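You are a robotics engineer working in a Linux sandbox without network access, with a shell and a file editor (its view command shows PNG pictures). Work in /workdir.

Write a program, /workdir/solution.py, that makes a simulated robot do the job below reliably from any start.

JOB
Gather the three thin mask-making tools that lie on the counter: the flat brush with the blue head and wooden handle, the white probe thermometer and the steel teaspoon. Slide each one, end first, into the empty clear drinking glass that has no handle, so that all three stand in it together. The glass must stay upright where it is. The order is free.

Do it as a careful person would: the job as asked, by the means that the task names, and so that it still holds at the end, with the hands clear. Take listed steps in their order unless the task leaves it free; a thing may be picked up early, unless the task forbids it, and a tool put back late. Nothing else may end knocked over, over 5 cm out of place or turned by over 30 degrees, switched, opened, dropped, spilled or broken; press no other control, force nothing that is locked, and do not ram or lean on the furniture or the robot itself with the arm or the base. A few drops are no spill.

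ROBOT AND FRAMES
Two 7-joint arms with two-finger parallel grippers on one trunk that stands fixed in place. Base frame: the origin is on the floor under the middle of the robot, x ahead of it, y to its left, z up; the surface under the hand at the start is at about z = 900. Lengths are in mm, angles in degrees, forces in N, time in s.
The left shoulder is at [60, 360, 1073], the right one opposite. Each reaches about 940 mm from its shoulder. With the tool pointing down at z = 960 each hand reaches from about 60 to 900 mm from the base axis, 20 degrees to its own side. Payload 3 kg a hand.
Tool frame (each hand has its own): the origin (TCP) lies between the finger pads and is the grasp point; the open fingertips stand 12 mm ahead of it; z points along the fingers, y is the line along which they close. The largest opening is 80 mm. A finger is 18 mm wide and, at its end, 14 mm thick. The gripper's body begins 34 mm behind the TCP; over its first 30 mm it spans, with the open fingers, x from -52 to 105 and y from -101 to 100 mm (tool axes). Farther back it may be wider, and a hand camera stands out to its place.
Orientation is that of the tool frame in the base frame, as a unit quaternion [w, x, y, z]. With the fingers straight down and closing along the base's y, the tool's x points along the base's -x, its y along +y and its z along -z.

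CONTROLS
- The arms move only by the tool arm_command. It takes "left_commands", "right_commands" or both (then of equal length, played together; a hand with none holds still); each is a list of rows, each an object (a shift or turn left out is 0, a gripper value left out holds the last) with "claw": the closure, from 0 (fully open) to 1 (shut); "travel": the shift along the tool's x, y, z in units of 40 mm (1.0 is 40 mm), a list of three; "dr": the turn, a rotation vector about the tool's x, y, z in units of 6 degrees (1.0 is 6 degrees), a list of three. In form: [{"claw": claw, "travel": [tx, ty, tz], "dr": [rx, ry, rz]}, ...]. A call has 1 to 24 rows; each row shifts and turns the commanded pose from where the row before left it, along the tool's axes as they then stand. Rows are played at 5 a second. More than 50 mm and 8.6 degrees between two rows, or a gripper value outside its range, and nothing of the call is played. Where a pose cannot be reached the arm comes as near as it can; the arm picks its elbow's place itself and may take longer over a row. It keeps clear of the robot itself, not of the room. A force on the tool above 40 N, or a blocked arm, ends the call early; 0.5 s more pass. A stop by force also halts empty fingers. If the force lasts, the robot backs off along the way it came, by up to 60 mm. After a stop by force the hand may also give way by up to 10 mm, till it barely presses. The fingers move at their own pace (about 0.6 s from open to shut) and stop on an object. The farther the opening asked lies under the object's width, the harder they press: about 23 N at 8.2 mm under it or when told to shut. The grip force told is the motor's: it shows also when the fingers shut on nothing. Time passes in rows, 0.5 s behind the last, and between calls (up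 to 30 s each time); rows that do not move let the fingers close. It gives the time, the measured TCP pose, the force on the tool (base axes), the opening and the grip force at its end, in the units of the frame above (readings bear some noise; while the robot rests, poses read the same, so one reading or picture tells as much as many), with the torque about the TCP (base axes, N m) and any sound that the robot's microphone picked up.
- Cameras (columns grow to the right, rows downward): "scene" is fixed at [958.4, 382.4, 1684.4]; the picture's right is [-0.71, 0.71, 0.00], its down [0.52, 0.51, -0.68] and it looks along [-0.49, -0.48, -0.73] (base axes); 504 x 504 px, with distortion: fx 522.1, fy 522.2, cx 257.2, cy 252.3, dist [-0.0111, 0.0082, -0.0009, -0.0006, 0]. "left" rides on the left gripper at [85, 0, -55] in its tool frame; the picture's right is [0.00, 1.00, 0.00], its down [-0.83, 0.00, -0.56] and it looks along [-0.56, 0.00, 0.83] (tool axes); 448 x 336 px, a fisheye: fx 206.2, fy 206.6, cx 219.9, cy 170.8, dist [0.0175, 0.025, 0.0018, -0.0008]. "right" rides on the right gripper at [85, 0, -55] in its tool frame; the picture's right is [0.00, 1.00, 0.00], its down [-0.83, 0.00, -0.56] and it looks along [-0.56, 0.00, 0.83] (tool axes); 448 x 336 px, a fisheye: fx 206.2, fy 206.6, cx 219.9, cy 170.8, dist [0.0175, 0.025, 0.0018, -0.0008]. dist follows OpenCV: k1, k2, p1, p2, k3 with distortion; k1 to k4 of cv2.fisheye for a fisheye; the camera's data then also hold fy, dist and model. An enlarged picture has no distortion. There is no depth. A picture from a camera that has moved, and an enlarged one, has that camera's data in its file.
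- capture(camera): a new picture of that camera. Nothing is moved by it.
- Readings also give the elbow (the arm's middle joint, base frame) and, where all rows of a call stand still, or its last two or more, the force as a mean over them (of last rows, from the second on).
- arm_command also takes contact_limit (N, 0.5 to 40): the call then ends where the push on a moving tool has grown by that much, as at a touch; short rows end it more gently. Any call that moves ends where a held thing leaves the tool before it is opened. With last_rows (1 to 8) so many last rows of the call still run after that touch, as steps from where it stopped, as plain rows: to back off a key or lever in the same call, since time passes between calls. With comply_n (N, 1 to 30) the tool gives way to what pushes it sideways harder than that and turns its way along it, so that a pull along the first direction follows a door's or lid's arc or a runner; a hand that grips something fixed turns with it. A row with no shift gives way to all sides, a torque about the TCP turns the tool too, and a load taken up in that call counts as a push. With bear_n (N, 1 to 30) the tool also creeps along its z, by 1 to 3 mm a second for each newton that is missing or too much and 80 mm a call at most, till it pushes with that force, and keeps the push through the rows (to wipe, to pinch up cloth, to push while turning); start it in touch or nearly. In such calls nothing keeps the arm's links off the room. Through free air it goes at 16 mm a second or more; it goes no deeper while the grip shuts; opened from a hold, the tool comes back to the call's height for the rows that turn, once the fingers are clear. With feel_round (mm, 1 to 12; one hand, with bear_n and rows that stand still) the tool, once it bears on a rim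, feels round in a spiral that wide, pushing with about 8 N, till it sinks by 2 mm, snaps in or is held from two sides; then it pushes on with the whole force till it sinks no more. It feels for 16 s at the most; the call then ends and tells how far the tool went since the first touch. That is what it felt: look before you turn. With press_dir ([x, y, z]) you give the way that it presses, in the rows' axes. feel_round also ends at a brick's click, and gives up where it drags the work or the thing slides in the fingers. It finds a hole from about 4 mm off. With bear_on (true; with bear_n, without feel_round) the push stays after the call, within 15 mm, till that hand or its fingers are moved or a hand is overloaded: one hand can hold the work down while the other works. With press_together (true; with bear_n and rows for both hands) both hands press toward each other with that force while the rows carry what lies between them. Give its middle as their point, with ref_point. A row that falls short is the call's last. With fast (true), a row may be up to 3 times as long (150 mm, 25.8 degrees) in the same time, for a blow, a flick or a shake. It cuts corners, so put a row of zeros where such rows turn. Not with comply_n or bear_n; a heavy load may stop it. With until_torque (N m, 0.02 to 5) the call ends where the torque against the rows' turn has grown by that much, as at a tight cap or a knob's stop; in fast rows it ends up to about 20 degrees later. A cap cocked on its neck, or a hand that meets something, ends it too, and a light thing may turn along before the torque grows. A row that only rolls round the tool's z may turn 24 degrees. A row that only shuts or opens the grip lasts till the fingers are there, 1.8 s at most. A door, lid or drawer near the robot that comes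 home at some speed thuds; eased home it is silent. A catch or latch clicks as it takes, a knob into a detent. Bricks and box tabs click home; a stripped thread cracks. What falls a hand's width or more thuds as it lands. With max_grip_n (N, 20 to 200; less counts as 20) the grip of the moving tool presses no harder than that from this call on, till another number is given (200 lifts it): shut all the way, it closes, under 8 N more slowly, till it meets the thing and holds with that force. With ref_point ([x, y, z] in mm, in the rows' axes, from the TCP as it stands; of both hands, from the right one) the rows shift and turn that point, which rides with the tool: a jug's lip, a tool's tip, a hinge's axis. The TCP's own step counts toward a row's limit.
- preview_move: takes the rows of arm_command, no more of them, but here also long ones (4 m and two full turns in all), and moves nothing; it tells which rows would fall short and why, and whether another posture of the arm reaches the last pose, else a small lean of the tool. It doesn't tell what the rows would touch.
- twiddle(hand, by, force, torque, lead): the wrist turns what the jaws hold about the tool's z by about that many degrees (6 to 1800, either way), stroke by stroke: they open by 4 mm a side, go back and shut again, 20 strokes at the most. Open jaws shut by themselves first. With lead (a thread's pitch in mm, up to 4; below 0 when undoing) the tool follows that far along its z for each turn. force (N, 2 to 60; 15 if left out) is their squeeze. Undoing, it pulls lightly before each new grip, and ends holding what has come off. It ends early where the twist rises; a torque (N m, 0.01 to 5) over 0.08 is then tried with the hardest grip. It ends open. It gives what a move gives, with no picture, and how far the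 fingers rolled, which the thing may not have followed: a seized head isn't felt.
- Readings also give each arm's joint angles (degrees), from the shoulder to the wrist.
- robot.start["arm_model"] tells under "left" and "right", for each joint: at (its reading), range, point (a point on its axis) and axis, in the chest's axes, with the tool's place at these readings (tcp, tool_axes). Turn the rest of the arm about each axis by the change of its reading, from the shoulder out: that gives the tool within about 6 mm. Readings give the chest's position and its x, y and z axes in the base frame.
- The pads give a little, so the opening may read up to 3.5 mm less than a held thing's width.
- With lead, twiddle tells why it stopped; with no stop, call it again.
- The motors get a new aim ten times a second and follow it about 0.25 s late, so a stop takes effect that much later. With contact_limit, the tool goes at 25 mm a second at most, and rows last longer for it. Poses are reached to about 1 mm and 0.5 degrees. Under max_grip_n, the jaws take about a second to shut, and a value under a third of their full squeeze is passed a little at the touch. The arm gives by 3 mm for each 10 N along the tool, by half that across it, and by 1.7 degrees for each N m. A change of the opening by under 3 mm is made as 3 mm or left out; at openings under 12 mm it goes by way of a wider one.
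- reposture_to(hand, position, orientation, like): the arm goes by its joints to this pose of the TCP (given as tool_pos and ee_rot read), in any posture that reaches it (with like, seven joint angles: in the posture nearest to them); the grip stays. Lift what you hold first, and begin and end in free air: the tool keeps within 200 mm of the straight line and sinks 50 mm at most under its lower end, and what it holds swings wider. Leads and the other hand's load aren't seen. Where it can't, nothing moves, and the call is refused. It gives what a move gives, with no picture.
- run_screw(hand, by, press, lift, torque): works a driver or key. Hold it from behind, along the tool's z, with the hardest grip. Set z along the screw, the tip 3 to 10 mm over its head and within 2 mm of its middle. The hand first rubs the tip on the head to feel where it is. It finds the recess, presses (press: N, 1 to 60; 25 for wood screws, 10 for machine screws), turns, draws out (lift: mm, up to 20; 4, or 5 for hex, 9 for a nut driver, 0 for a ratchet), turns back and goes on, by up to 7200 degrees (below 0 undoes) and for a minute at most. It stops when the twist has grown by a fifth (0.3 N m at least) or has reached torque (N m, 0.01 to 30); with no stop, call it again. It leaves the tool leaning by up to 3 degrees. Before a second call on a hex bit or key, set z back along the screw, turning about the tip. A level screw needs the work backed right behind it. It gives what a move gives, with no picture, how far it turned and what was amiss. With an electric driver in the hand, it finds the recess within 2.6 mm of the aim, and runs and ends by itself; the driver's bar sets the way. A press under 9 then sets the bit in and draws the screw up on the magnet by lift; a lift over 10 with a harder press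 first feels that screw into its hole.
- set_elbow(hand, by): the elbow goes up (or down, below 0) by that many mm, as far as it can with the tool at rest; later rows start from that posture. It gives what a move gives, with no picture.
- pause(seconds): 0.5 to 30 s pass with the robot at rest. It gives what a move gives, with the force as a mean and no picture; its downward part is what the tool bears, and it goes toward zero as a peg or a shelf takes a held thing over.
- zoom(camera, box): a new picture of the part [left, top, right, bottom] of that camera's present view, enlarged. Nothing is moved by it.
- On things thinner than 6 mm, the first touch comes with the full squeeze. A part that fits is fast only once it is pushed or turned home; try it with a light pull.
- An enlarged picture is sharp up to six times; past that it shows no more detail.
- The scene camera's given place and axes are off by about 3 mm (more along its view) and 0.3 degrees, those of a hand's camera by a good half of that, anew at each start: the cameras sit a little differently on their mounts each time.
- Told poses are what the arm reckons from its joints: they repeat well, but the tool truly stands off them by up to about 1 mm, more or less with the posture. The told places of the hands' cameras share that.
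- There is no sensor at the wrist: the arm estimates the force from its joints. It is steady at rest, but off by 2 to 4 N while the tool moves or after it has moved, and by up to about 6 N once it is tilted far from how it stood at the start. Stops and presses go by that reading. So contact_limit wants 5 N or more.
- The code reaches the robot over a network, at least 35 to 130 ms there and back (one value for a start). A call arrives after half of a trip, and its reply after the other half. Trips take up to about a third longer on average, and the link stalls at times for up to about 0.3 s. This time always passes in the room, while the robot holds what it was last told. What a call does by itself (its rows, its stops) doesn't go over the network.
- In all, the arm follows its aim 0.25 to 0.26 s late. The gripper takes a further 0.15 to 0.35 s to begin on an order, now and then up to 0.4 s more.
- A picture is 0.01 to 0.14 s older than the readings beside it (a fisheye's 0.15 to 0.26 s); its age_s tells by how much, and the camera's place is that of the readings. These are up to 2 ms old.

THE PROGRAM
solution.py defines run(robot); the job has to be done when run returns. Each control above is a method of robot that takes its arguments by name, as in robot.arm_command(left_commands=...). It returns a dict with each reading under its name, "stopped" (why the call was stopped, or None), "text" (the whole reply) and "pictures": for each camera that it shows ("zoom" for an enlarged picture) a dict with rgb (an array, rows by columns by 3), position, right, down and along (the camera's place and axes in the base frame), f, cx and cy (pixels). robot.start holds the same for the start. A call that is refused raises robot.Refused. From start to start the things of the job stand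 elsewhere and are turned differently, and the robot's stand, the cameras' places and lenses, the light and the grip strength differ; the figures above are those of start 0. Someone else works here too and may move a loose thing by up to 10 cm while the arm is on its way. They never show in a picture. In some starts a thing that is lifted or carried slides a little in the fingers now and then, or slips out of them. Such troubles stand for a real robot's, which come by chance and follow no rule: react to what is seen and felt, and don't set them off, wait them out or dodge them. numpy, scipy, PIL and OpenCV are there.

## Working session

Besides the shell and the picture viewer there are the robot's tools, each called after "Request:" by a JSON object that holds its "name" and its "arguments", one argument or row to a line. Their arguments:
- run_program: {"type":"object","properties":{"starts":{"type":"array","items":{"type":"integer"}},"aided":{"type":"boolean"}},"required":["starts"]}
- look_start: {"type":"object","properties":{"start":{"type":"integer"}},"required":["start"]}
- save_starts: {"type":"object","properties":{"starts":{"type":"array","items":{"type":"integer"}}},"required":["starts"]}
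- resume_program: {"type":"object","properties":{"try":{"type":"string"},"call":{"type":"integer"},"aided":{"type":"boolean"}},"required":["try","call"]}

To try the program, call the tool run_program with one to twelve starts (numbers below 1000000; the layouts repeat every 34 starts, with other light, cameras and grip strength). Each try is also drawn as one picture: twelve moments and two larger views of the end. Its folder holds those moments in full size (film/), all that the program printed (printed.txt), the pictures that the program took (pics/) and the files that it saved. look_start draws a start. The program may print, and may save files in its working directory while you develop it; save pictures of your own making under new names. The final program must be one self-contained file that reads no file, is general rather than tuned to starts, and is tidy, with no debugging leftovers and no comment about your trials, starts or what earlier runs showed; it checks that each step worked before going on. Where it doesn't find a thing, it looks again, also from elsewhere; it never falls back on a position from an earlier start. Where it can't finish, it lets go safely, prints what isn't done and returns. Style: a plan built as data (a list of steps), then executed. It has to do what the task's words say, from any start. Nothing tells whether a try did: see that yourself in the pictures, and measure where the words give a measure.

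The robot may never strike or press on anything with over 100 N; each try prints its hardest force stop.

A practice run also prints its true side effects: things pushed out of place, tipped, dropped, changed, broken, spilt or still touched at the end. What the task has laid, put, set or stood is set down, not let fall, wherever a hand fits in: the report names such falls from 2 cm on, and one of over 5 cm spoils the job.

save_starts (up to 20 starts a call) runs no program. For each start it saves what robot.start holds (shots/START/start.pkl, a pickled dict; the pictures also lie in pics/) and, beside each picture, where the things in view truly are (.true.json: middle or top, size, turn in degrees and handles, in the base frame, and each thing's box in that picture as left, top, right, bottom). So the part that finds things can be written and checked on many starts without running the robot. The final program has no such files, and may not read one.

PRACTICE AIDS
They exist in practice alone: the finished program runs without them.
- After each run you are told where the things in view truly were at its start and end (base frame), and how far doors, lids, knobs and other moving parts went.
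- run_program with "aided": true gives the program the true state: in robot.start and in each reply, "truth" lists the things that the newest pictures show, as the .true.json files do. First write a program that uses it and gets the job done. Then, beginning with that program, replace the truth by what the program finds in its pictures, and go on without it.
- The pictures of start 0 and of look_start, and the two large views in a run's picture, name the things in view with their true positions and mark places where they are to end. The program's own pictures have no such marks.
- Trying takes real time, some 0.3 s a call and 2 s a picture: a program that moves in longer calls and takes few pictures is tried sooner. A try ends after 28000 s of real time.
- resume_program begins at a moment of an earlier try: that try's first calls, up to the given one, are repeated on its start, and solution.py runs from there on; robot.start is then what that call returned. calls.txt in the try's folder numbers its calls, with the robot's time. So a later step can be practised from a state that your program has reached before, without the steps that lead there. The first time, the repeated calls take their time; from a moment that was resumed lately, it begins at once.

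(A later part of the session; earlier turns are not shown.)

```bash
cd /workdir && sed -n 1,420p solution.py
```

```text
"""Stand the flat brush, the probe thermometer and the teaspoon in the drinking glass.

Lengths are in mm and angles in degrees. A pose is a 4 x 4 matrix in the base frame.
"""
from collections import Counter
from contextlib import suppress
from dataclasses import dataclass, field
from itertools import product

import cv2
import numpy as np
from scipy import ndimage
from scipy.spatial import cKDTree
from scipy.spatial.transform import Rotation

TOP = 900.0
UP = np.array([0.0, 0.0, 1.0])
DOWN = np.diag([-1.0, 1.0, -1.0])
SIDES = {"left": 1, "right": -1}


class Trouble(Exception):
    """A step did not work out."""


def other(side):
    return "left" if side == "right" else "right"


# ---------------------------------------------------------------- geometry

def turn(vector):
    """Rotation matrices for rotation vectors in degrees."""
    vector = np.asarray(vector, float)
    flat = Rotation.from_rotvec(vector.reshape(-1, 3), degrees=True).as_matrix()
    return flat.reshape(vector.shape + (3,))


def about(axis, angle):
    return turn(np.asarray(angle, float)[..., None] * np.eye(3)["xyz".index(axis)])


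def turn_of(matrix):
    """Rotation vectors in degrees for rotation matrices."""
    flat = Rotation.from_matrix(matrix.reshape(-1, 3, 3)).as_rotvec(degrees=True)
    return flat.reshape(matrix.shape[:-1])


def pose(rotation=np.eye(3), position=(0, 0, 0)):
    rotation, position = np.asarray(rotation, float), np.asarray(position, float)
    out = np.zeros(np.broadcast_shapes(rotation.shape[:-2], position.shape[:-1]) + (4, 4))
    out[..., :3, :3], out[..., :3, 3], out[..., 3, 3] = rotation, position, 1
    return out


def shifted(poses, shift):
    return pose(poses[..., :3, :3], poses[..., :3, 3] + shift)


def backed(poses, distance):
    """Hand poses drawn back along their fingers."""
    return shifted(poses, -distance * poses[..., :3, 2])


def place(poses, points):
    """Points given in the poses' own axes, in the base frame."""
    return points @ np.swapaxes(poses[..., :3, :3], -1, -2) + poses[..., None, :3, 3]


def length(vectors):
    return np.sqrt(np.einsum("...i,...i", vectors, vectors))


def unit(vectors):
    return vectors / np.maximum(length(vectors), 1e-9)[..., None]


def heading(vectors):
    return np.degrees(np.arctan2(vectors[..., 1], vectors[..., 0]))


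def wrapped(angle):
    return (angle + 180) % 360 - 180


def combinations(*ranges):
    return np.array(list(product(*ranges)), float)


def within(poses, goal, distance, angle):
    off = np.linalg.inv(poses) @ goal
    return (length(off[..., :3, 3]) < distance) & (length(turn_of(off[..., :3, :3])) < angle)


def circle(radius, count, height=0.0):
    angles = np.linspace(0, 2 * np.pi, count, endpoint=False)
    return np.stack([radius * np.cos(angles), radius * np.sin(angles), np.full(count, height)], -1)


def resampled(line, step):
    """Rows at even steps along a line; its first three columns give the length."""
    line = np.asarray(line, float)
    run = np.append(0, np.cumsum(length(np.diff(line[:, :3], axis=0))))
    marks = np.linspace(0, run[-1], max(2, int(run[-1] / step) + 1))
    return np.stack([np.interp(marks, run, column) for column in line.T], -1)


def balls(points, radius):
    return np.concatenate([points, np.broadcast_to(radius, points.shape[:-1])[..., None]], -1)


def swing_twist(rotation):
    """A hand's orientation as a swing away from pointing down, after a twist about the vertical."""
    along = rotation[..., 2]
    tilt = np.degrees(np.arccos(np.clip(-along[..., 2], -1, 1)))
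    swing = unit(np.cross(along, UP)) * tilt[..., None]
    return swing, heading((turn(-swing) @ rotation @ DOWN)[..., 0])


def between(first, last, share, laps=0):
    """Poses at these shares of the way; laps adds whole turns to the twist."""
    share = np.asarray(share, float)
    (swing0, twist0), (swing1, twist1) = swing_twist(first[..., :3, :3]), swing_twist(last[..., :3, :3])
    twist = twist0[..., None] + (wrapped(twist1 - twist0) + 360 * laps)[..., None] * share

    def mix(a, b):
        return a[..., None, :] + (b - a)[..., None, :] * share[:, None]

    return pose(turn(mix(swing0, swing1)) @ about("z", twist) @ DOWN, mix(first[..., :3, 3], last[..., :3, 3]))


def refined(way, step, angle):
    """The way with poses put in between, so that no step is longer than given."""
    out = [way[:1]]
    for first, last in zip(way[:-1], way[1:]):
        span = max(length(last[:3, 3] - first[:3, 3]) / step,
                   length(turn_of(first[:3, :3].T @ last[:3, :3])) / angle)
        count = max(1, int(np.ceil(span)))
        out.append(between(first, last, np.arange(1, count + 1) / count))
    return np.concatenate(out)


# ---------------------------------------------------------------- the things

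GLASS_FLOOR, GLASS_HEIGHT, GLASS_WALL = 11.0, 92.0, 2.6
GLASS_INSIDE = (32.0, 36.4)
RIM_RADIUS, RIM_HEIGHT = 37.7, 91.0


@dataclass
class Attitude:
    """A way for a tool to lie, and how it can be pinched then."""
    holds: list         # x of a grip, the end (+1 or -1) that then goes into the glass, how much worse than the best
    rolls: tuple        # how far the hand may lean sideways when it grips
    steepest: dict = field(default_factory=dict)    # x of a part that flips easily: how far the fingers may slant there
    lie: np.ndarray = field(default_factory=pose)   # the tool's pose in axes that lie flat on the counter


@dataclass
class Tool:
    """A tool in its own axes: x along it to the working end, z up from the counter when it lies face up."""
    name: str
    sections: list      # x, half width, bottom, top
    attitudes: list

    def __post_init__(self):
        self.sections = np.array(self.sections, float)
        self.half = self.sections[-1, 0]
        rows = []
        for x in np.linspace(2 - self.half, self.half - 2, int(self.half / 2.5)):
            width, bottom, top = self.section(x)
            radius = max(1.7, min(width, (top - bottom) / 2, self.half - abs(x)))
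            spread = max(0.0, width - radius)
            across = np.linspace(-spread, spread, 1 + int(np.ceil(spread / 4.5))) if spread > 1 else [0.0]
            rows += [(x, y, (bottom + top) / 2, radius) for y in across]
        self.balls = np.array(rows)

    def section(self, x):
        return [np.interp(x, self.sections[:, 0], column) for column in self.sections[:, 1:].T]

    def spine(self, x):
        _, bottom, top = self.section(x)
        return np.stack([x, np.zeros_like(x), (bottom + top) / 2], -1)

    def tip(self, end):
        return self.spine(np.array(end * self.half))

    def width(self, x):
        """What the pads meet when they shut at x."""
        return 2 * self.section(x + np.linspace(-8, 8, 9))[0].max()

    def attitude(self, lies):
        return max(self.attitudes, key=lambda attitude: attitude.lie[2, :3] @ lies[2, :3])

    def at(self, poses):
        return balls(place(poses, self.balls[:, :3]), self.balls[:, 3])


SPOON = Tool("teaspoon",
             [(-70, 2, 1.5, 3.5), (-66, 4.9, 1, 3.2), (-55, 4.7, 0, 2.3), (-40, 4.1, 2, 4.3), (-20, 3.2, 5.3, 7.6),
              (0, 2.4, 8.8, 11), (18, 1.8, 11.5, 14), (25, 3, 11, 13), (30, 7.5, 7, 12), (38, 12.5, 2, 12),
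              (48, 14, 0, 11), (58, 12, 2, 11), (66, 7, 6, 10), (70, 2, 8, 10)],
             [Attitude([(50, -1, 0)], rolls=(0, -4, 4), steepest={50: 12}),
              Attitude([(-45, 1, 0), (-57, 1, 3)], rolls=(0, -4, 4),
                       lie=pose(about("y", 4.4) @ about("x", 180), (0, 0, 15.4)))])
BRUSH = Tool("flat brush",
             [(-103, 2.5, 1, 9), (-100, 6.5, 0.5, 9.5), (-95, 8.5, 0.5, 9.5), (-10, 8.5, 0.5, 9.5),
              (20, 10.2, 0.5, 9.5), (45.5, 13, 0.5, 9.5), (46, 17.5, 0, 11), (61, 17.5, 0, 11), (62, 16.7, 1, 10),
              (103, 16.7, 1, 10)],
             [Attitude([(53, -1, 0), (-50, 1, 20), (-75, 1, 20)], rolls=(0, -5, 5))])
THERMOMETER = Tool("probe thermometer",
                   [(-98, 9, 2, 13), (-95, 12, 0, 15), (-26, 12, 0, 15), (-23.2, 9, 2, 13), (-23, 5.5, 2, 13),
                    (-11.2, 3.5, 4, 11), (-11, 1.75, 5.7, 9.3), (98, 1.75, 5.7, 9.3)],
                   [Attitude([(-60, 1, 0), (-42, 1, 1), (-80, 1, 1), (30, -1, 24), (55, -1, 25)],
                             rolls=(0, -6, 6, -11, 11))])
TOOLS = {tool.name: tool for tool in (SPOON, BRUSH, THERMOMETER)}


def glass_inside(height):
    return np.interp(height, (GLASS_FLOOR, GLASS_HEIGHT), GLASS_INSIDE)


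def wall_gap(tool_balls):
    """Least distance from the glass's wall; the balls are given from the middle of its foot."""
    radius, height = np.hypot(tool_balls[..., 0], tool_balls[..., 1]), tool_balls[..., 2]
    inward = glass_inside(height) - radius
    over_rim = np.hypot(np.maximum(np.abs(inward + GLASS_WALL / 2) - GLASS_WALL / 2, 0), height - GLASS_HEIGHT)
    return (np.where(height < GLASS_HEIGHT, inward, over_rim) - tool_balls[..., 3]).min(-1)


NOTHING = np.zeros((0, 4))
GLASS_BALLS = np.concatenate([balls(circle(RIM_RADIUS, 40, RIM_HEIGHT - 1), 2.0)]
                             + [balls(circle(glass_inside(z) - 5, 14, z), 9.0) for z in (12, 30, 48, 64, 79)])
JUG_HANDLE = resampled([(64, 0, 191), (102, 0, 190), (102, 0, 117), (56, 0, 87)], 9)
JUG_BALLS = np.concatenate([balls(np.outer((25, 60, 95, 130, 165), UP), 61.0), balls(circle(61, 28, 217), 7.0),
                            balls(circle(50, 18, 198), 13.0), balls(JUG_HANDLE, 11.0)])
LID_BALLS = np.concatenate([balls(circle(57, 22, 11), 13.0), balls(circle(36, 10, 13), 13.0), [(0, 0, 27, 24)]])


@dataclass
class World:
    """What the robot knows of the counter."""
    glass: np.ndarray = None                        # the middle of its foot
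    lying: dict = field(default_factory=dict)       # tool's name: pose on the counter
    standing: dict = field(default_factory=dict)    # tool's name: pose in the glass
    clutter: np.ndarray = field(default_factory=NOTHING.copy)  # balls that cover everything else
    idle_arm: dict = field(default_factory=dict)    # working side: balls that cover the other arm
    edge: float = 0.0                               # x of the counter's front edge

    def obstacles(self, side=None, tool=None):
        """Balls that cover all that this side's arm must not touch when it works with this tool."""
        parts = [self.clutter, self.idle_arm.get(side, NOTHING)]
        parts += [TOOLS[name].at(at) for name, at in {**self.lying, **self.standing}.items() if TOOLS[name] is not tool]
        if self.glass is not None:
            parts.append(GLASS_BALLS + np.append(self.glass, 0))
        return np.concatenate(parts)


# ---------------------------------------------------------------- the arm's model

ELBOW, STRETCHED = 3, 28.0
CAMERA = pose(about("y", -34.4), (85, 0, -55))
FINGER_BOXES = [((-9, 0, -6), (9, 14, 12)), ((-10, 4, -20), (10, 22, -6)), ((-11, 10, -35), (11, 26, -18))]
HAND_BOXES = [((-20, -102, -125), (20, 102, -34)), ((-53, -17, -84), (-27, 17, -45)),
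              ((75, -16, -84), (109, 16, -50)), ((20, -12, -98), (80, 12, -68)),
              ((-46, -90, -150), (46, 90, -108)), ((-48, -48, -265), (48, 48, -108))]
HAND_BALLS = np.array([(0, -55, -65, 70), (0, 55, -65, 70), (0, -40, -10, 35), (0, 40, -10, 35), (80, 0, -70, 40),
                       (0, 0, -140, 80), (0, 0, -220, 70)], float)
HAND_CORNERS = np.array([corner for box in HAND_BOXES for corner in product(*zip(*box))], float)


def hand_gap(hands, opening, obstacles):
    """Least distance from the hand, at each of these poses, to obstacle balls."""
    flat = hands.reshape(-1, 4, 4).astype(np.float32)
    gaps = np.full(len(flat), 99.0, np.float32)
    middles = flat[:, :3, 3] - 100 * flat[:, :3, 2]
    side = np.array([0, opening / 2, 0])
    boxes = np.array([np.array(box) + side for box in FINGER_BOXES] + HAND_BOXES, np.float32)
    for lo in range(0, len(flat), 512):
        part = slice(lo, lo + 512)
        near = length(obstacles[:, :3].astype(np.float32) - middles[part, None]) < 225 + obstacles[:, 3]
        which, ball = np.nonzero(near)
        which += lo
        offsets = obstacles[ball, :3].astype(np.float32) - flat[which, :3, 3]
        local = np.einsum("ni,nij->nj", offsets, flat[which, :3, :3])
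        local[:, 1] = np.abs(local[:, 1])
        least = np.full(len(local), 999, np.float32)
        for low, high in boxes:
            least = np.minimum(least, length(np.maximum(np.maximum(low - local, local - high), 0)))
        np.minimum.at(gaps, which, least - obstacles[ball, 3].astype(np.float32))
    return gaps.reshape(hands.shape[:-2])


def hand_height(hands):
    """How far the hand's body is above the counter."""
    return (hands[..., 2, :3] @ HAND_CORNERS.T).min(-1) + hands[..., 2, 3] - TOP


def ball_gap(these, those):
    """Least distance between each set of balls in these and the balls in those."""
    flat = these.reshape((-1,) + these.shape[-2:]).astype(np.float32)
    gaps = np.full(len(flat), 99.0)
    if len(flat) == 0:
        return gaps.reshape(these.shape[:-2])
    reach = those[:, 3:] + flat[..., 3].max() + 60
    near = (those[:, :3] > flat[..., :3].min((0, 1)) - reach) & (those[:, :3] < flat[..., :3].max((0, 1)) + reach)
    those = those[near.all(1)]
    for radius in np.unique(np.ceil(those[:, 3])):
        tree = cKDTree(those[np.ceil(those[:, 3]) == radius, :3])
        apart = tree.query(flat[..., :3], distance_upper_bound=radius + flat[..., 3].max() + 60)[0]
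        gaps = np.minimum(gaps, (apart - flat[..., 3]).min(1) - radius)
    return gaps.reshape(these.shape[:-2])


class ArmModel:
    """The joints of one arm, worked out for many postures at once."""

    def __init__(self, start, side):
        model = start["arm_model"][side]
        chest = pose(np.array(start["chest axes"]).T, start["chest position"])
        self.rest = np.array(model["at"], float)
        self.low, self.high = np.array(model["range"], float).T
        self.low[ELBOW] = STRETCHED
        self.points = place(chest, np.array(model["point"], float))
        self.axes = unit(np.array(model["axis"], float) @ chest[:3, :3].T)
        self.hand = chest @ pose(np.array(model["tool_axes"]).T, model["tcp"])
        self.cross = np.swapaxes(np.cross(self.axes[:, None], np.eye(3)), 1, 2)
        self.shoulder = self.points[0]

    def forward(self, joints):
        """The hand's poses, and the places and axes of the joints."""
        angles = np.radians(joints - self.rest)[..., None, None]
        turns = np.eye(3) + np.sin(angles) * self.cross + (1 - np.cos(angles)) * (self.cross @ self.cross)
        rotation, point = np.eye(3), self.points[0]
        points, axes = np.empty((2,) + joints.shape + (3,))
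        for i, following in enumerate([*self.points[1:], self.hand[:3, 3]]):
            rotation = rotation @ turns[..., i, :, :]
            points[..., i, :], axes[..., i, :] = point, rotation @ self.axes[i]
            point = point + rotation @ (following - self.points[i])
        return pose(rotation @ self.hand[:3, :3], point), points, axes

    def follow(self, joints, ways):
        """Joint angles along each way, and by how much each way is missed at the worst."""
        joints = np.broadcast_to(joints, (len(ways), 7)).copy()
        track, miss = [], np.zeros(len(ways))
        for goal in np.swapaxes(ways, 0, 1):
            for _ in range(3):
                hand, points, axes = self.forward(joints)
                twist = np.cross(np.swapaxes(hand[:, :3, :3], 1, 2), np.swapaxes(goal[:, :3, :3], 1, 2)).sum(1) / 2
                error = np.concatenate([goal[:, :3, 3] - hand[:, :3, 3], 250 * twist], 1)
                jacobian = np.concatenate([np.cross(axes, hand[:, None, :3, 3] - points), 250 * axes], 2)
                square = np.swapaxes(jacobian, 1, 2) @ jacobian + 100 * np.eye(6)
                change = np.degrees(jacobian @ np.linalg.solve(square, error[..., None]))[..., 0]
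                joints = np.clip(joints + np.clip(change, -25, 25), self.low, self.high)
            miss = np.maximum(miss, length(error))
            track.append(joints)
        return np.stack(track, 1), miss

    def slack(self, joints):
        """How far the joints are from their ends."""
        return np.minimum(joints - self.low, self.high - joints).min(-1)

    def reach(self, ways):
        """Like follow, but setting out for each way from an easy posture that faces it."""
        ends = ways[:, -1]
        facing = heading(ends[:, :3, 3] - 150 * ends[:, :3, 2] - self.shoulder)
        joints = np.tile([0.0, 10, 0, 100, 0, 70, (self.low[6] + self.high[6]) / 2], (len(ways), 1))
        joints[:, 0] = facing * np.sign(self.axes[0, 2])
        lead_in = between(self.forward(joints)[0], ways[:, 0], np.arange(1, 9) / 8)
        return self.follow(self.follow(joints, lead_in)[0][:, -1], ways)

    def links(self, joints):
        """Balls that cover the arm from the elbow to the wrist."""
        points = self.forward(joints)[1]
        shares = np.linspace(0, 1, 6)[:, None]
        centres = points[..., [ELBOW], :] * (1 - shares) + points[..., [ELBOW + 1], :] * shares
        return balls(centres, np.array([90.0, 75, 70, 75, 80, 90]))

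    def cover(self, joints):
        """Balls that cover the arm and its hand."""
        hand = self.forward(joints)[0]
        return np.concatenate([self.links(joints), balls(place(hand, HAND_BALLS[:, :3]), HAND_BALLS[:, 3])])


# ---------------------------------------------------------------- cameras

CAMERAS = ("scene", *SIDES)


def project(picture, points):
    """Pixels (column, row) of points in a picture; points behind the camera land far outside."""
    axes = np.array([picture["right"], picture["down"], picture["along"]], np.float32)
    x, y, z = np.moveaxis((points - picture["position"]).astype(np.float32) @ axes.T, -1, 0)
    if picture.get("model") == "fisheye":
        off_axis = np.hypot(x, y) + 1e-6
        angle = np.arctan2(off_axis, z)
        scale = angle * np.polyval([*picture["dist"][::-1], 1], np.minimum(angle, 1.6) ** 2) / off_axis
    else:
        scale = 1 / np.maximum(z, 1e-3)
        if "dist" in picture:
            scale = scale * np.polyval([*picture["dist"][1::-1], 1], np.minimum((x * x + y * y) * scale ** 2, 1))
    return np.stack([picture["cx"] + picture["f"] * x * scale,
                     picture["cy"] + picture.get("fy", picture["f"]) * y * scale], -1).astype(np.float32)


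def aimed(position, target):
    """The hand's pose that puts its camera at a position, looking at a target."""
    along = unit(np.asarray(target) - position)
    rotation = about("z", heading(along)) @ about("y", -np.degrees(np.arccos(-along[2]))) @ DOWN
    return pose(rotation, position) @ np.linalg.inv(CAMERA)


class Cameras:
    """Takes enlarged pictures of places on the counter."""

    def __init__(self, body, arms):
        self.body, self.arms = body, arms
        self.lenses = body.robot.start["pictures"]

    def robot_shape(self):
```

```bash
cd /workdir && sed -n 900,1290p solution.py
```

```text
    def survey(self):
        """Look over the counter in front of the robot. Tells whether the glass is seen."""
        world = self.world
        views = self.cameras.views(["scene"], [(740, y, TOP + 30) for y in (-360, 0, 360)], 290)
        for side, sign in SIDES.items():
            views += self.cameras.views([side], [(730, sign * y, TOP + 30) for y in (-70, 200, 470)], 270)
        world.edge = find_edge(views)
        middle, reach = (world.edge + 250, 0), (260, 620)
        guess = find_round(self.corrected(views), GLASS_FIGURE, middle, reach)
        if not self.place_glass(self.look(CAMERAS, guess[:3, 3] + 50 * UP, 120), guess[:2, 3], (18, 18)):
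            return False
        world.clutter = find_kitchenware(self.corrected(views), middle, reach)
        bulk = find_clutter(views, world.edge)
        spots = apart(spots_round(middle, reach, 4), apart(bulk[bulk[:, 2] > TOP + 40], world.obstacles(), 22), 20)
        for tool in PLAINEST_FIRST:
            if tool.name not in world.lying and tool.name not in world.standing:
                self.seek(tool, views, spots)
        world.clutter = np.concatenate([world.clutter, apart(bulk, world.obstacles(), 22)])
        return True

    def seek(self, tool, views, spots):
        """Look for a tool on the counter, and check in closer views what seems to be it. Tells whether it is found."""
        def best_of(views, spots, expected=None):
            found = np.array([find_lying(views, tool, attitude, spots, expected) for attitude in tool.attitudes])
            return found[support(views, FIGURES[tool.name], found, 4).argmax()]

        taken = self.world.obstacles(tool=tool)
        taken = taken[taken[:, 2] - taken[:, 3] < TOP + 20]
        spots = spots[spots[:, 0] > self.world.edge - 5]
        spots = spots[ball_gap(balls(np.insert(spots, 2, TOP + 8, 1)[:, None], 0.0), taken) > 2]
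        for _ in range(3):
            guess = best_of(views, spots)
            close = self.look(CAMERAS, guess[:3, 3], tool.half + 35)
            lies = best_of(close, spots_round(mark_of(tool, guess), (20, 20), 4), guess)
            if quality(close, FIGURES[tool.name], lies) > SURE:
                self.world.lying[tool.name] = lies
                return True
            spots = spots[length(spots - mark_of(tool, guess)) > 30]
        return False

    def seek_near(self, tool, centre):
        return self.seek(tool, self.look(CAMERAS, centre, 240), spots_round(centre[:2], (220, 220), 4))

    def look_again(self, tool, side):
        """Where a tool lies, by the camera of the hand above it; all cameras search if it has been moved.

        That camera looks along the tool, so what it says of that direction counts by half.
        """
        last = self.world.lying[tool.name]
        views = self.cameras.views([side], [last[:3, 3]], 190)
        lies = find_lying(views, tool, tool.attitude(last), spots_round(last[:2, 3], (190, 190), 4), last)
        if within(lies, last, 15, 8) and quality(views, FIGURES[tool.name], lies) > SURE:
            self.world.lying[tool.name] = shifted(lies, lies[:3, 0] * (lies[:3, 0] @ (last - lies)[:3, 3]) / 2)
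        elif not self.seek_near(tool, last[:3, 3]):
            raise Trouble(f"the {tool.name} is no longer to be seen where it lay")
        return self.world.lying[tool.name]

    def straddled(self, grip):
        """Whether the tool still lies between the open fingers."""
        last = self.world.lying[grip.tool.name]
        views = self.cameras.views([grip.side], [last[:3, 3]], 190)
        lies = find_between_fingers(views, grip, last)
        along, across, _ = np.abs((lies @ grip.hand - last @ grip.hand)[:3, 3] @ last[:3, :3])
        return along < 12 and across < 6 and quality(views, FIGURES[grip.tool.name], lies) > LIKELY

    def look_at_held(self, grip, hand):
        """See how the tool sits in the fingers. Tells whether it is seen there."""
        middle = (hand @ np.linalg.inv(grip.hand))[:3, 3]
        views = self.look(["scene", other(grip.side)], middle, 140) + self.cameras.views([grip.side], [middle], 300)
        at = find_held(views, grip, hand)
        self.ends[grip.tool.name] = grip.end
        if quality(views, FIGURES[grip.tool.name], at) < LIKELY:
            return False
        grip.hand = np.linalg.inv(at) @ hand
        return True

    def glass_unmoved(self):
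        views = self.look(CAMERAS, self.world.glass + 50 * UP, 120)
        seen = find_round(views, GLASS_FIGURE, self.world.glass[:2], (45, 45))
        return length(seen[:3, 3] - self.world.glass) < 7 and quality(views, GLASS_FIGURE, seen) > LIKELY

    def inspect_glass(self):
        """See where the glass is and what stands in it."""
        world = self.world
        for _ in range(3):
            last = world.glass
            views = self.look(CAMERAS, last + 90 * UP, 150)
            if not self.place_glass(views, last[:2], (110, 110)):
                raise Trouble("the glass is no longer to be seen where it stood")
            if length(world.glass - last) < 25:
                break
        for tool in PLAINEST_FIRST:
            if tool.name in self.ends and tool.name not in world.lying:
                self.see_standing(views, tool)

    def see_standing(self, views, tool):
        """See how a tool stands in the glass. A faint sighting counts if it was put there and does not lie nearby."""
        last = self.world.standing.pop(tool.name, None)
        at = find_standing(views, tool, self.world.glass, self.ends[tool.name], last)
        seen = quality(views, FIGURES[tool.name], at)
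        if seen > CERTAIN or (last is not None and not self.seek_near(tool, self.world.glass) and seen > LIKELY):
            self.world.standing[tool.name] = at
            for view in views:
                view.blank_out(tool.at(at))

# ---------------------------------------------------------------- planning grips and ways

HOVER, LIFT, STANDOFF = 70.0, 45.0, 30.0
FINGER_ROOM = 9.0
TIP_CLEARANCE = 1.5
NUDGE = 6.0         # how far a tool may have to push aside one that stands in the glass
UNFIT = 1e6
# The hand's camera ahead (1) or behind (-1), and how far the fingers slant toward the leading end.
SLANTS = [*product([1], (-12, 0, 10, 20, 30)), *product([-1], (-12, 0, 10, 20))]


def shortfall(value, least, ample, weight):
    """A cost that sets in under an ample value and rules out anything under the least."""
    return np.where(value < least, UNFIT, weight * np.clip((ample - value) / (ample - least), 0, 1) ** 2)


@dataclass
class Grip:
    side: str
    tool: Tool
    attitude: Attitude  # how the tool lay
    x: float            # where along the tool
    end: int            # the end that goes into the glass
    hand: np.ndarray    # the hand's pose in the tool's axes
    cost: float

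    @property
    def kind(self):
        return self.tool.name, self.side, self.x

    @property
    def width(self):
        return self.tool.width(self.x)

    @property
    def opening(self):
        return self.width + 2 * FINGER_ROOM

    @property
    def load(self):
        """The tool's balls in the hand's axes."""
        return self.tool.at(np.linalg.inv(self.hand))


def grips_of(tool, attitude, side, holds):
    """The ways to pinch a lying tool."""
    for (x, end, cost), (camera, slant), roll in product(holds, SLANTS, attitude.rolls):
        if slant > attitude.steepest.get(x, slant):
            continue
        rotation = about("x", roll) @ about("y", -end * slant) @ about("z", 180 * (camera * end > 0)) @ DOWN
        tips = np.array(list(product((-9, 9), np.array([-1, 1]) * (tool.width(x) / 2 + FINGER_ROOM + 14), [12])))
        height = TIP_CLEARANCE - (tips @ rotation.T)[:, 2].min()
        middle = place(attitude.lie, tool.spine(np.array([x])))[0]
        hand = pose(rotation, middle + rotation[:, 2] * (height - middle[2]) / rotation[2, 2])
        yield Grip(side, tool, attitude, x, end, np.linalg.inv(attitude.lie) @ hand,
                   cost + abs(slant) / 12 + abs(roll) / 2)


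def presses_of(tool, attitude):
    """Poses of a hand, in a lying tool's axes, whose shut fingers press on it with their ends or an edge of them."""
    for x in np.linspace(12 - tool.half, tool.half - 12, 5):
        top = max(place(attitude.lie, np.array([(x, 0, z) for z in tool.section(x)[1:]])), key=lambda point: point[2])
        for yaw, slant in product(range(15, 360, 30), (0, -18, 18, -34, 34, -48, 48)):
            rotation = about("z", yaw) @ about("y", slant) @ DOWN
            yield np.linalg.inv(attitude.lie) @ pose(rotation, top - rotation @ (-9 * np.sign(slant), 0, 12))


def varied(grips, count):
    """The best of these grips, where each counts for less the more of its sort come before it."""
    before, ranks = Counter(), []
    for grip in grips:
        sort = grip.side, grip.end, grip.hand[0, 0] > 0
        ranks.append(grip.cost + 0.4 * before[sort])
        before[sort] += 1
    return [grips[i] for i in np.argsort(ranks)[:count]]


def stands_of(tool, end):
    """Poses of a tool with this end on the glass's floor, leaning toward +x, and how much lean each lacks."""
    leans, feet = np.arange(0, 40, 2.0), np.arange(-24, 30, 1.5)
    found = []
    for spin, aside in product(range(0, 360, 30), range(-21, 22, 7)):
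        rotation = about("y", leans) @ about("z", spin) @ about("y", 90 * end)
        tips = np.stack([-feet, np.full_like(feet, aside), np.zeros_like(feet)], -1)
        poses = pose(rotation[:, None], tips - (rotation @ tool.tip(end))[:, None])
        cover = tool.at(poses)
        lift = GLASS_FLOOR - (cover[..., 2] - cover[..., 3]).min(-1)
        poses[..., 2, 3] += lift
        cover[..., 2] += lift[..., None]
        fits = wall_gap(cover) >= 3
        for i in np.nonzero(fits.any(1))[0][::-3][:4]:
            room = poses[i, fits[i]]
            found += [(at, leans[i]) for at in (room[[0, -1]] if len(room) > 4 else room[-1:])]
    leans = np.array([lean for _, lean in found])
    return np.array([at for at, _ in found]), leans.max() - leans


def slides_to(tool, end, stands):
    """Ways of a tool from over the glass's mouth down to these stands, from the middle of the glass's foot."""
    tip = place(stands, tool.tip(end)[None])[:, 0]
    axis = -end * stands[:, :3, 0]
    lean = np.degrees(np.arccos(np.clip(axis[:, 2], -1, 1)))
    rotation = turn(unit(np.cross(axis, UP)) * np.minimum(lean, 7)[:, None]) @ stands[:, :3, :3]
    near = tip * [0.8, 0.8, 1] + 10 * UP
    over = tip - unit(axis * [1, 1, 0]) * np.einsum("ni,ni->n", tip, unit(axis * [1, 1, 0]))[:, None]
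    over = (over + 12 * axis) * [0.8, 0.8, 0] + (GLASS_HEIGHT + 22) * UP
    tips = over[:, None] + np.linspace(0, 1, 8)[:, None] * (near - over)[:, None]
    down = pose(rotation[:, None], tips - (rotation @ tool.tip(end))[:, None])
    return np.concatenate([down, stands[:, None]], 1)


class Planner:
    """Chooses grips, stands and ways that keep clear of everything known and of the joints' ends."""

    def __init__(self, start, world):
        self.arms = {side: ArmModel(start, side) for side in SIDES}
        self.world = world
        self.stands = {}
        self.joints = {}            # side: the arm's joint angles as they stand
        self.barred = []            # tools and stands that they could not be slid down to
        self.failures = Counter()   # kind of grip: how often it has come to nothing

    def arm_cost(self, side, followed, obstacles, least_slack=5):
        joints, miss = followed
        arm = self.arms[side]
        links = arm.links(joints[:, ::2])
        gap = np.minimum(ball_gap(links, obstacles), (links[..., 2] - links[..., 3]).min(-1) - TOP).min(-1)
        return (shortfall(arm.slack(joints).min(1), least_slack, 30, 8) + shortfall(gap, 5, 40, 4) + UNFIT * (miss > 1))

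    def landing_costs(self, side, tool, hands, openings):
        """What it costs to come down on a tool to each of these poses of the hand."""
        obstacles = self.world.obstacles(side, tool)
        ways = np.stack([backed(hands, distance) for distance in (HOVER, HOVER / 2, 0)], 1)
        gaps = np.array([hand_gap(way, opening, obstacles).min() for way, opening in zip(ways, openings)])
        return (shortfall(gaps, 6, 25, 10) + shortfall(hand_height(hands), 12, 20, 1)
                + self.arm_cost(side, self.arms[side].reach(ways), obstacles))

    def picks(self, tool, lies, holds):
        """The grips that can take a tool that lies so, the best first."""
        grips = []
        for side in SIDES:
            options = list(grips_of(tool, tool.attitude(lies), side, holds))
            hands, openings = lies @ np.array([grip.hand for grip in options]), [grip.opening for grip in options]
            for grip, cost in zip(options, self.landing_costs(side, tool, hands, openings)):
                grip.cost += cost + 3 * self.failures[grip.kind] + max(0, -SIDES[side] * lies[1, 3] - 100) / 40
            grips += [grip for grip in options if grip.cost < UNFIT]
        return sorted(grips, key=lambda grip: grip.cost)

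    def slides(self, tool, end):
        """Ways of a tool into the glass that pass what is in it and round it, with their costs."""
        if (tool.name, end) not in self.stands:
            stands, lacking = stands_of(tool, end)
            ways = slides_to(tool, end, stands)
            costs = lacking / 3 + shortfall(wall_gap(tool.at(ways[:, :-1])).min(1), 4, 10, 3)
            self.stands[tool.name, end] = ways[costs < UNFIT], costs[costs < UNFIT]
        ways, costs = self.stands[tool.name, end]
        headings = np.arange(0, 360, 15.0)
        ways = (pose(about("z", headings), self.world.glass)[:, None, None] @ ways).reshape(-1, *ways.shape[1:])
        costs = np.tile(costs, len(headings))
        final = tool.at(ways[:, -1])
        costs = costs + shortfall(ball_gap(final, self.world.clutter), 8, 30, 6)
        costs = costs + self.hindrance(tool, place(ways[:, -1], tool.tip(-end)[None])[:, 0])
        for failed, stand in self.barred:
            if failed is tool:
                costs = costs + shortfall(length(final[..., :3] - tool.at(stand)[:, :3]).mean(-1), 5, 30, 12)
        if self.world.standing:
            inmates = np.concatenate([TOOLS[name].at(at) for name, at in self.world.standing.items()])
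            gap = ball_gap(final, inmates)
            for step in range(ways.shape[1] - 1):
                hopeful = gap > -NUDGE
                gap[hopeful] = np.minimum(gap[hopeful], ball_gap(tool.at(ways[hopeful, step]), inmates))
            costs = costs + shortfall(gap, -NUDGE, 12, 50)
        return ways[costs < UNFIT], costs[costs < UNFIT]

    def hindrance(self, tool, tops):
        """How much a standing tool's top would be in the way of fetching the others."""
        cost = np.zeros(len(tops))
        outward = tops - self.world.glass
        stature = np.clip((outward[:, 2] - 110) / 50, 0, 1)
        for name, lies in self.world.lying.items():
            if name != tool.name:
                cost += shortfall(length((tops - lies[:3, 3])[:, :2]), 0, 200, 12)
                shoulder = min(self.arms.values(), key=lambda arm: length(arm.shoulder - lies[:3, 3])).shoulder
                cost += 4 * np.maximum(0, np.cos(np.radians(heading(outward) - heading(shoulder - self.world.glass))))
        return cost * stature

    def insertions(self, grip, slides, limit=120):
        """Those of these slides that the hand can make with this grip, with their costs, the best first."""
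        ways, costs = slides
        hands = ways[:, -1] @ grip.hand
        arm, obstacles = self.arms[grip.side], self.world.obstacles(grip.side, grip.tool)
        tilt = np.degrees(np.arccos(np.clip(-hands[:, 2, 2], -1, 1)))
        wrist = hands[:, :3, 3] - 217 * hands[:, :3, 2] - arm.shoulder
        costs = (costs + shortfall(-tilt, -95, -45, 8) + shortfall(-length(wrist), -800, -680, 6)
                 + shortfall(hand_height(hands), 15, 40, 4))
        order = np.argsort(costs)[:12 * limit]
        order = order[costs[order] < UNFIT]
        costs = costs[order] + shortfall(hand_gap(hands[order], grip.opening, obstacles), 6, 25, 10)
        best = np.argsort(costs)[:limit]
        best = best[costs[best] < UNFIT]
        if len(best) == 0:
            return []
        ways, costs = ways[order[best]] @ grip.hand, costs[best]
        away = np.stack([backed(ways[:, -1], distance) for distance in (20, 45)], 1)
        gap = np.minimum(hand_gap(ways[:, :-1:2], grip.width, obstacles).min(1),
                         hand_gap(away, grip.opening, obstacles).min(1))
        costs = costs + shortfall(gap, 6, 20, 4)
        costs = costs + self.arm_cost(grip.side, arm.reach(np.concatenate([ways[:, ::4], away[:, 1:]], 1)), obstacles)
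        return [(costs[i], ways[i] @ np.linalg.inv(grip.hand)) for i in np.argsort(costs) if costs[i] < UNFIT]

    def way_down(self, side, tool, hand, opening):
        """The hand's way from where it is to over a tool, ready to come down to this pose; or None."""
        joints, obstacles = self.joints[side], self.world.obstacles(side, tool)
        return self.transit(side, joints, self.arms[side].forward(joints)[0], backed(hand, HOVER), opening, obstacles)

    def has_way(self, grip, lies, slides=()):
        """Whether the hand can get to the tool, and from there to one of these slides, if any are given."""
        side, hand = grip.side, lies @ grip.hand
        way = self.way_down(side, grip.tool, hand, grip.opening)
        if way is None or not slides:
            return way is not None
        lifted = shifted(hand, LIFT * UP)
        joints = self.arms[side].follow(self.joints[side], np.concatenate([way, [lifted]])[None])[0][0, -1]
        return any(self.transit(side, joints, lifted, shifted(slide[0] @ grip.hand, STANDOFF * UP), grip.width,
                                self.world.obstacles(side, grip.tool), grip.load) is not None for slide in slides)

    def best_grip(self, tool, lies):
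        """The grip that takes a tool best from where it lies into the glass, with the whole cost in it; or None."""
        grips, options = self.picks(tool, lies, tool.attitude(lies).holds), []
        slides = {end: self.slides(tool, end) for end in {grip.end for grip in grips}}
        for grip in varied(grips, 32):
            insertions = self.insertions(grip, slides[grip.end])
            if insertions:
                grip.cost += insertions[0][0]
                options.append((grip, [slide for _, slide in insertions[:12:4]]))
        options.sort(key=lambda option: option[0].cost)
        return next((grip for grip, ways in options[:12] if self.has_way(grip, lies, ways)), None)

    def shifting_grip(self, tool, lies):
        """The best grip for moving a tool to another place on the counter, or None."""
        holds = [(x, end, cost / 4) for x, _, cost in tool.attitude(lies).holds for end in (1, -1)]
        grips = varied(self.picks(tool, lies, holds), 12)
        return next((grip for grip in grips if self.has_way(grip, lies) and self.rests(grip)), None)

    def crowding(self, tool, places):
        """How badly these places on the counter suit a tool that is to be picked up."""
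        cover, middles = tool.at(places), places[:, :3, 3]
        apart = length(middles - self.world.glass)
        reach = np.min([length(middles - arm.shoulder) for arm in self.arms.values()], 0)
        return (shortfall(ball_gap(cover, self.world.obstacles(tool=tool)), 8, 59, 20) + shortfall(apart, 0, 260, 60)
                + shortfall(cover[..., 0].min(-1) - self.world.edge, 20, 70, 6) + (apart + reach) / 60)

    def best_drag(self, tool, lies):
        """The side, the hand's pose and the shift that best slide a tool to where it has more room; or None."""
        shifts = np.concatenate([circle(distance, 24) for distance in (50, 90, 130)])
        paths = np.array([0, 0.1, 0.25, 0.5, 0.75, 1])[:, None] * shifts[:, None]
        gaps = ball_gap(tool.at(shifted(lies, paths)), self.world.obstacles(tool=tool))
        costs = self.crowding(tool, shifted(lies, shifts)) + UNFIT * (gaps.min(1) < min(gaps[0, 0], 5) - 2)
        paths, costs = paths[np.argsort(costs)[:16]], np.sort(costs)[:16]
        hands, options = lies @ np.array(list(presses_of(tool, tool.attitude(lies)))), []
        for side in SIDES:
            obstacles = self.world.obstacles(side, tool)
            own = (self.landing_costs(side, tool, hands, np.zeros(len(hands)))
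                   + length(swing_twist(hands[:, :3, :3])[0]) / 12 + UNFIT * (hands[:, 0, 3] < self.world.edge + 25))
            for i in np.argsort(own)[:16]:
                ways = shifted(hands[i], paths)
                ways = np.concatenate([ways, backed(ways[:, -1:], HOVER)], 1)
                whole = (own[i] + costs + shortfall(hand_gap(ways, 0, obstacles).min(1), 5, 25, 10)
                         + self.arm_cost(side, self.arms[side].reach(ways), obstacles))
                options.append((whole.min(), side, hands[i], paths[whole.argmin(), -1]))
        return next(((side, hand, shift) for cost, side, hand, shift in sorted(options, key=lambda option: option[0])
                     if cost < UNFIT and self.way_down(side, tool, hand, 0) is not None), None)

    def rests(self, grip):
        """Free places on the counter where the held tool can be laid: the best one for each way that it may point."""
        arm, obstacles = self.arms[grip.side], self.world.obstacles(grip.side, grip.tool)
        spots = combinations(self.world.edge + np.arange(60, 270, 40), np.arange(-450, 451, 50), [TOP])
        found = []
        for yaw in range(0, 360, 30):
            places = pose(about("z", yaw), spots) @ grip.attitude.lie
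            costs = (self.crowding(grip.tool, places) + length(spots - arm.shoulder) / 120
                     + shortfall(hand_gap(places @ grip.hand, grip.opening, obstacles), 15, 50, 6))
            order = np.argsort(costs)[:12]
            ways = np.stack([shifted(places[order] @ grip.hand, height * UP) for height in (HOVER, 0)], 1)
            costs = costs[order] + self.arm_cost(grip.side, arm.reach(ways), obstacles)
            found.append((costs.min(), places[order[costs.argmin()]]))
```

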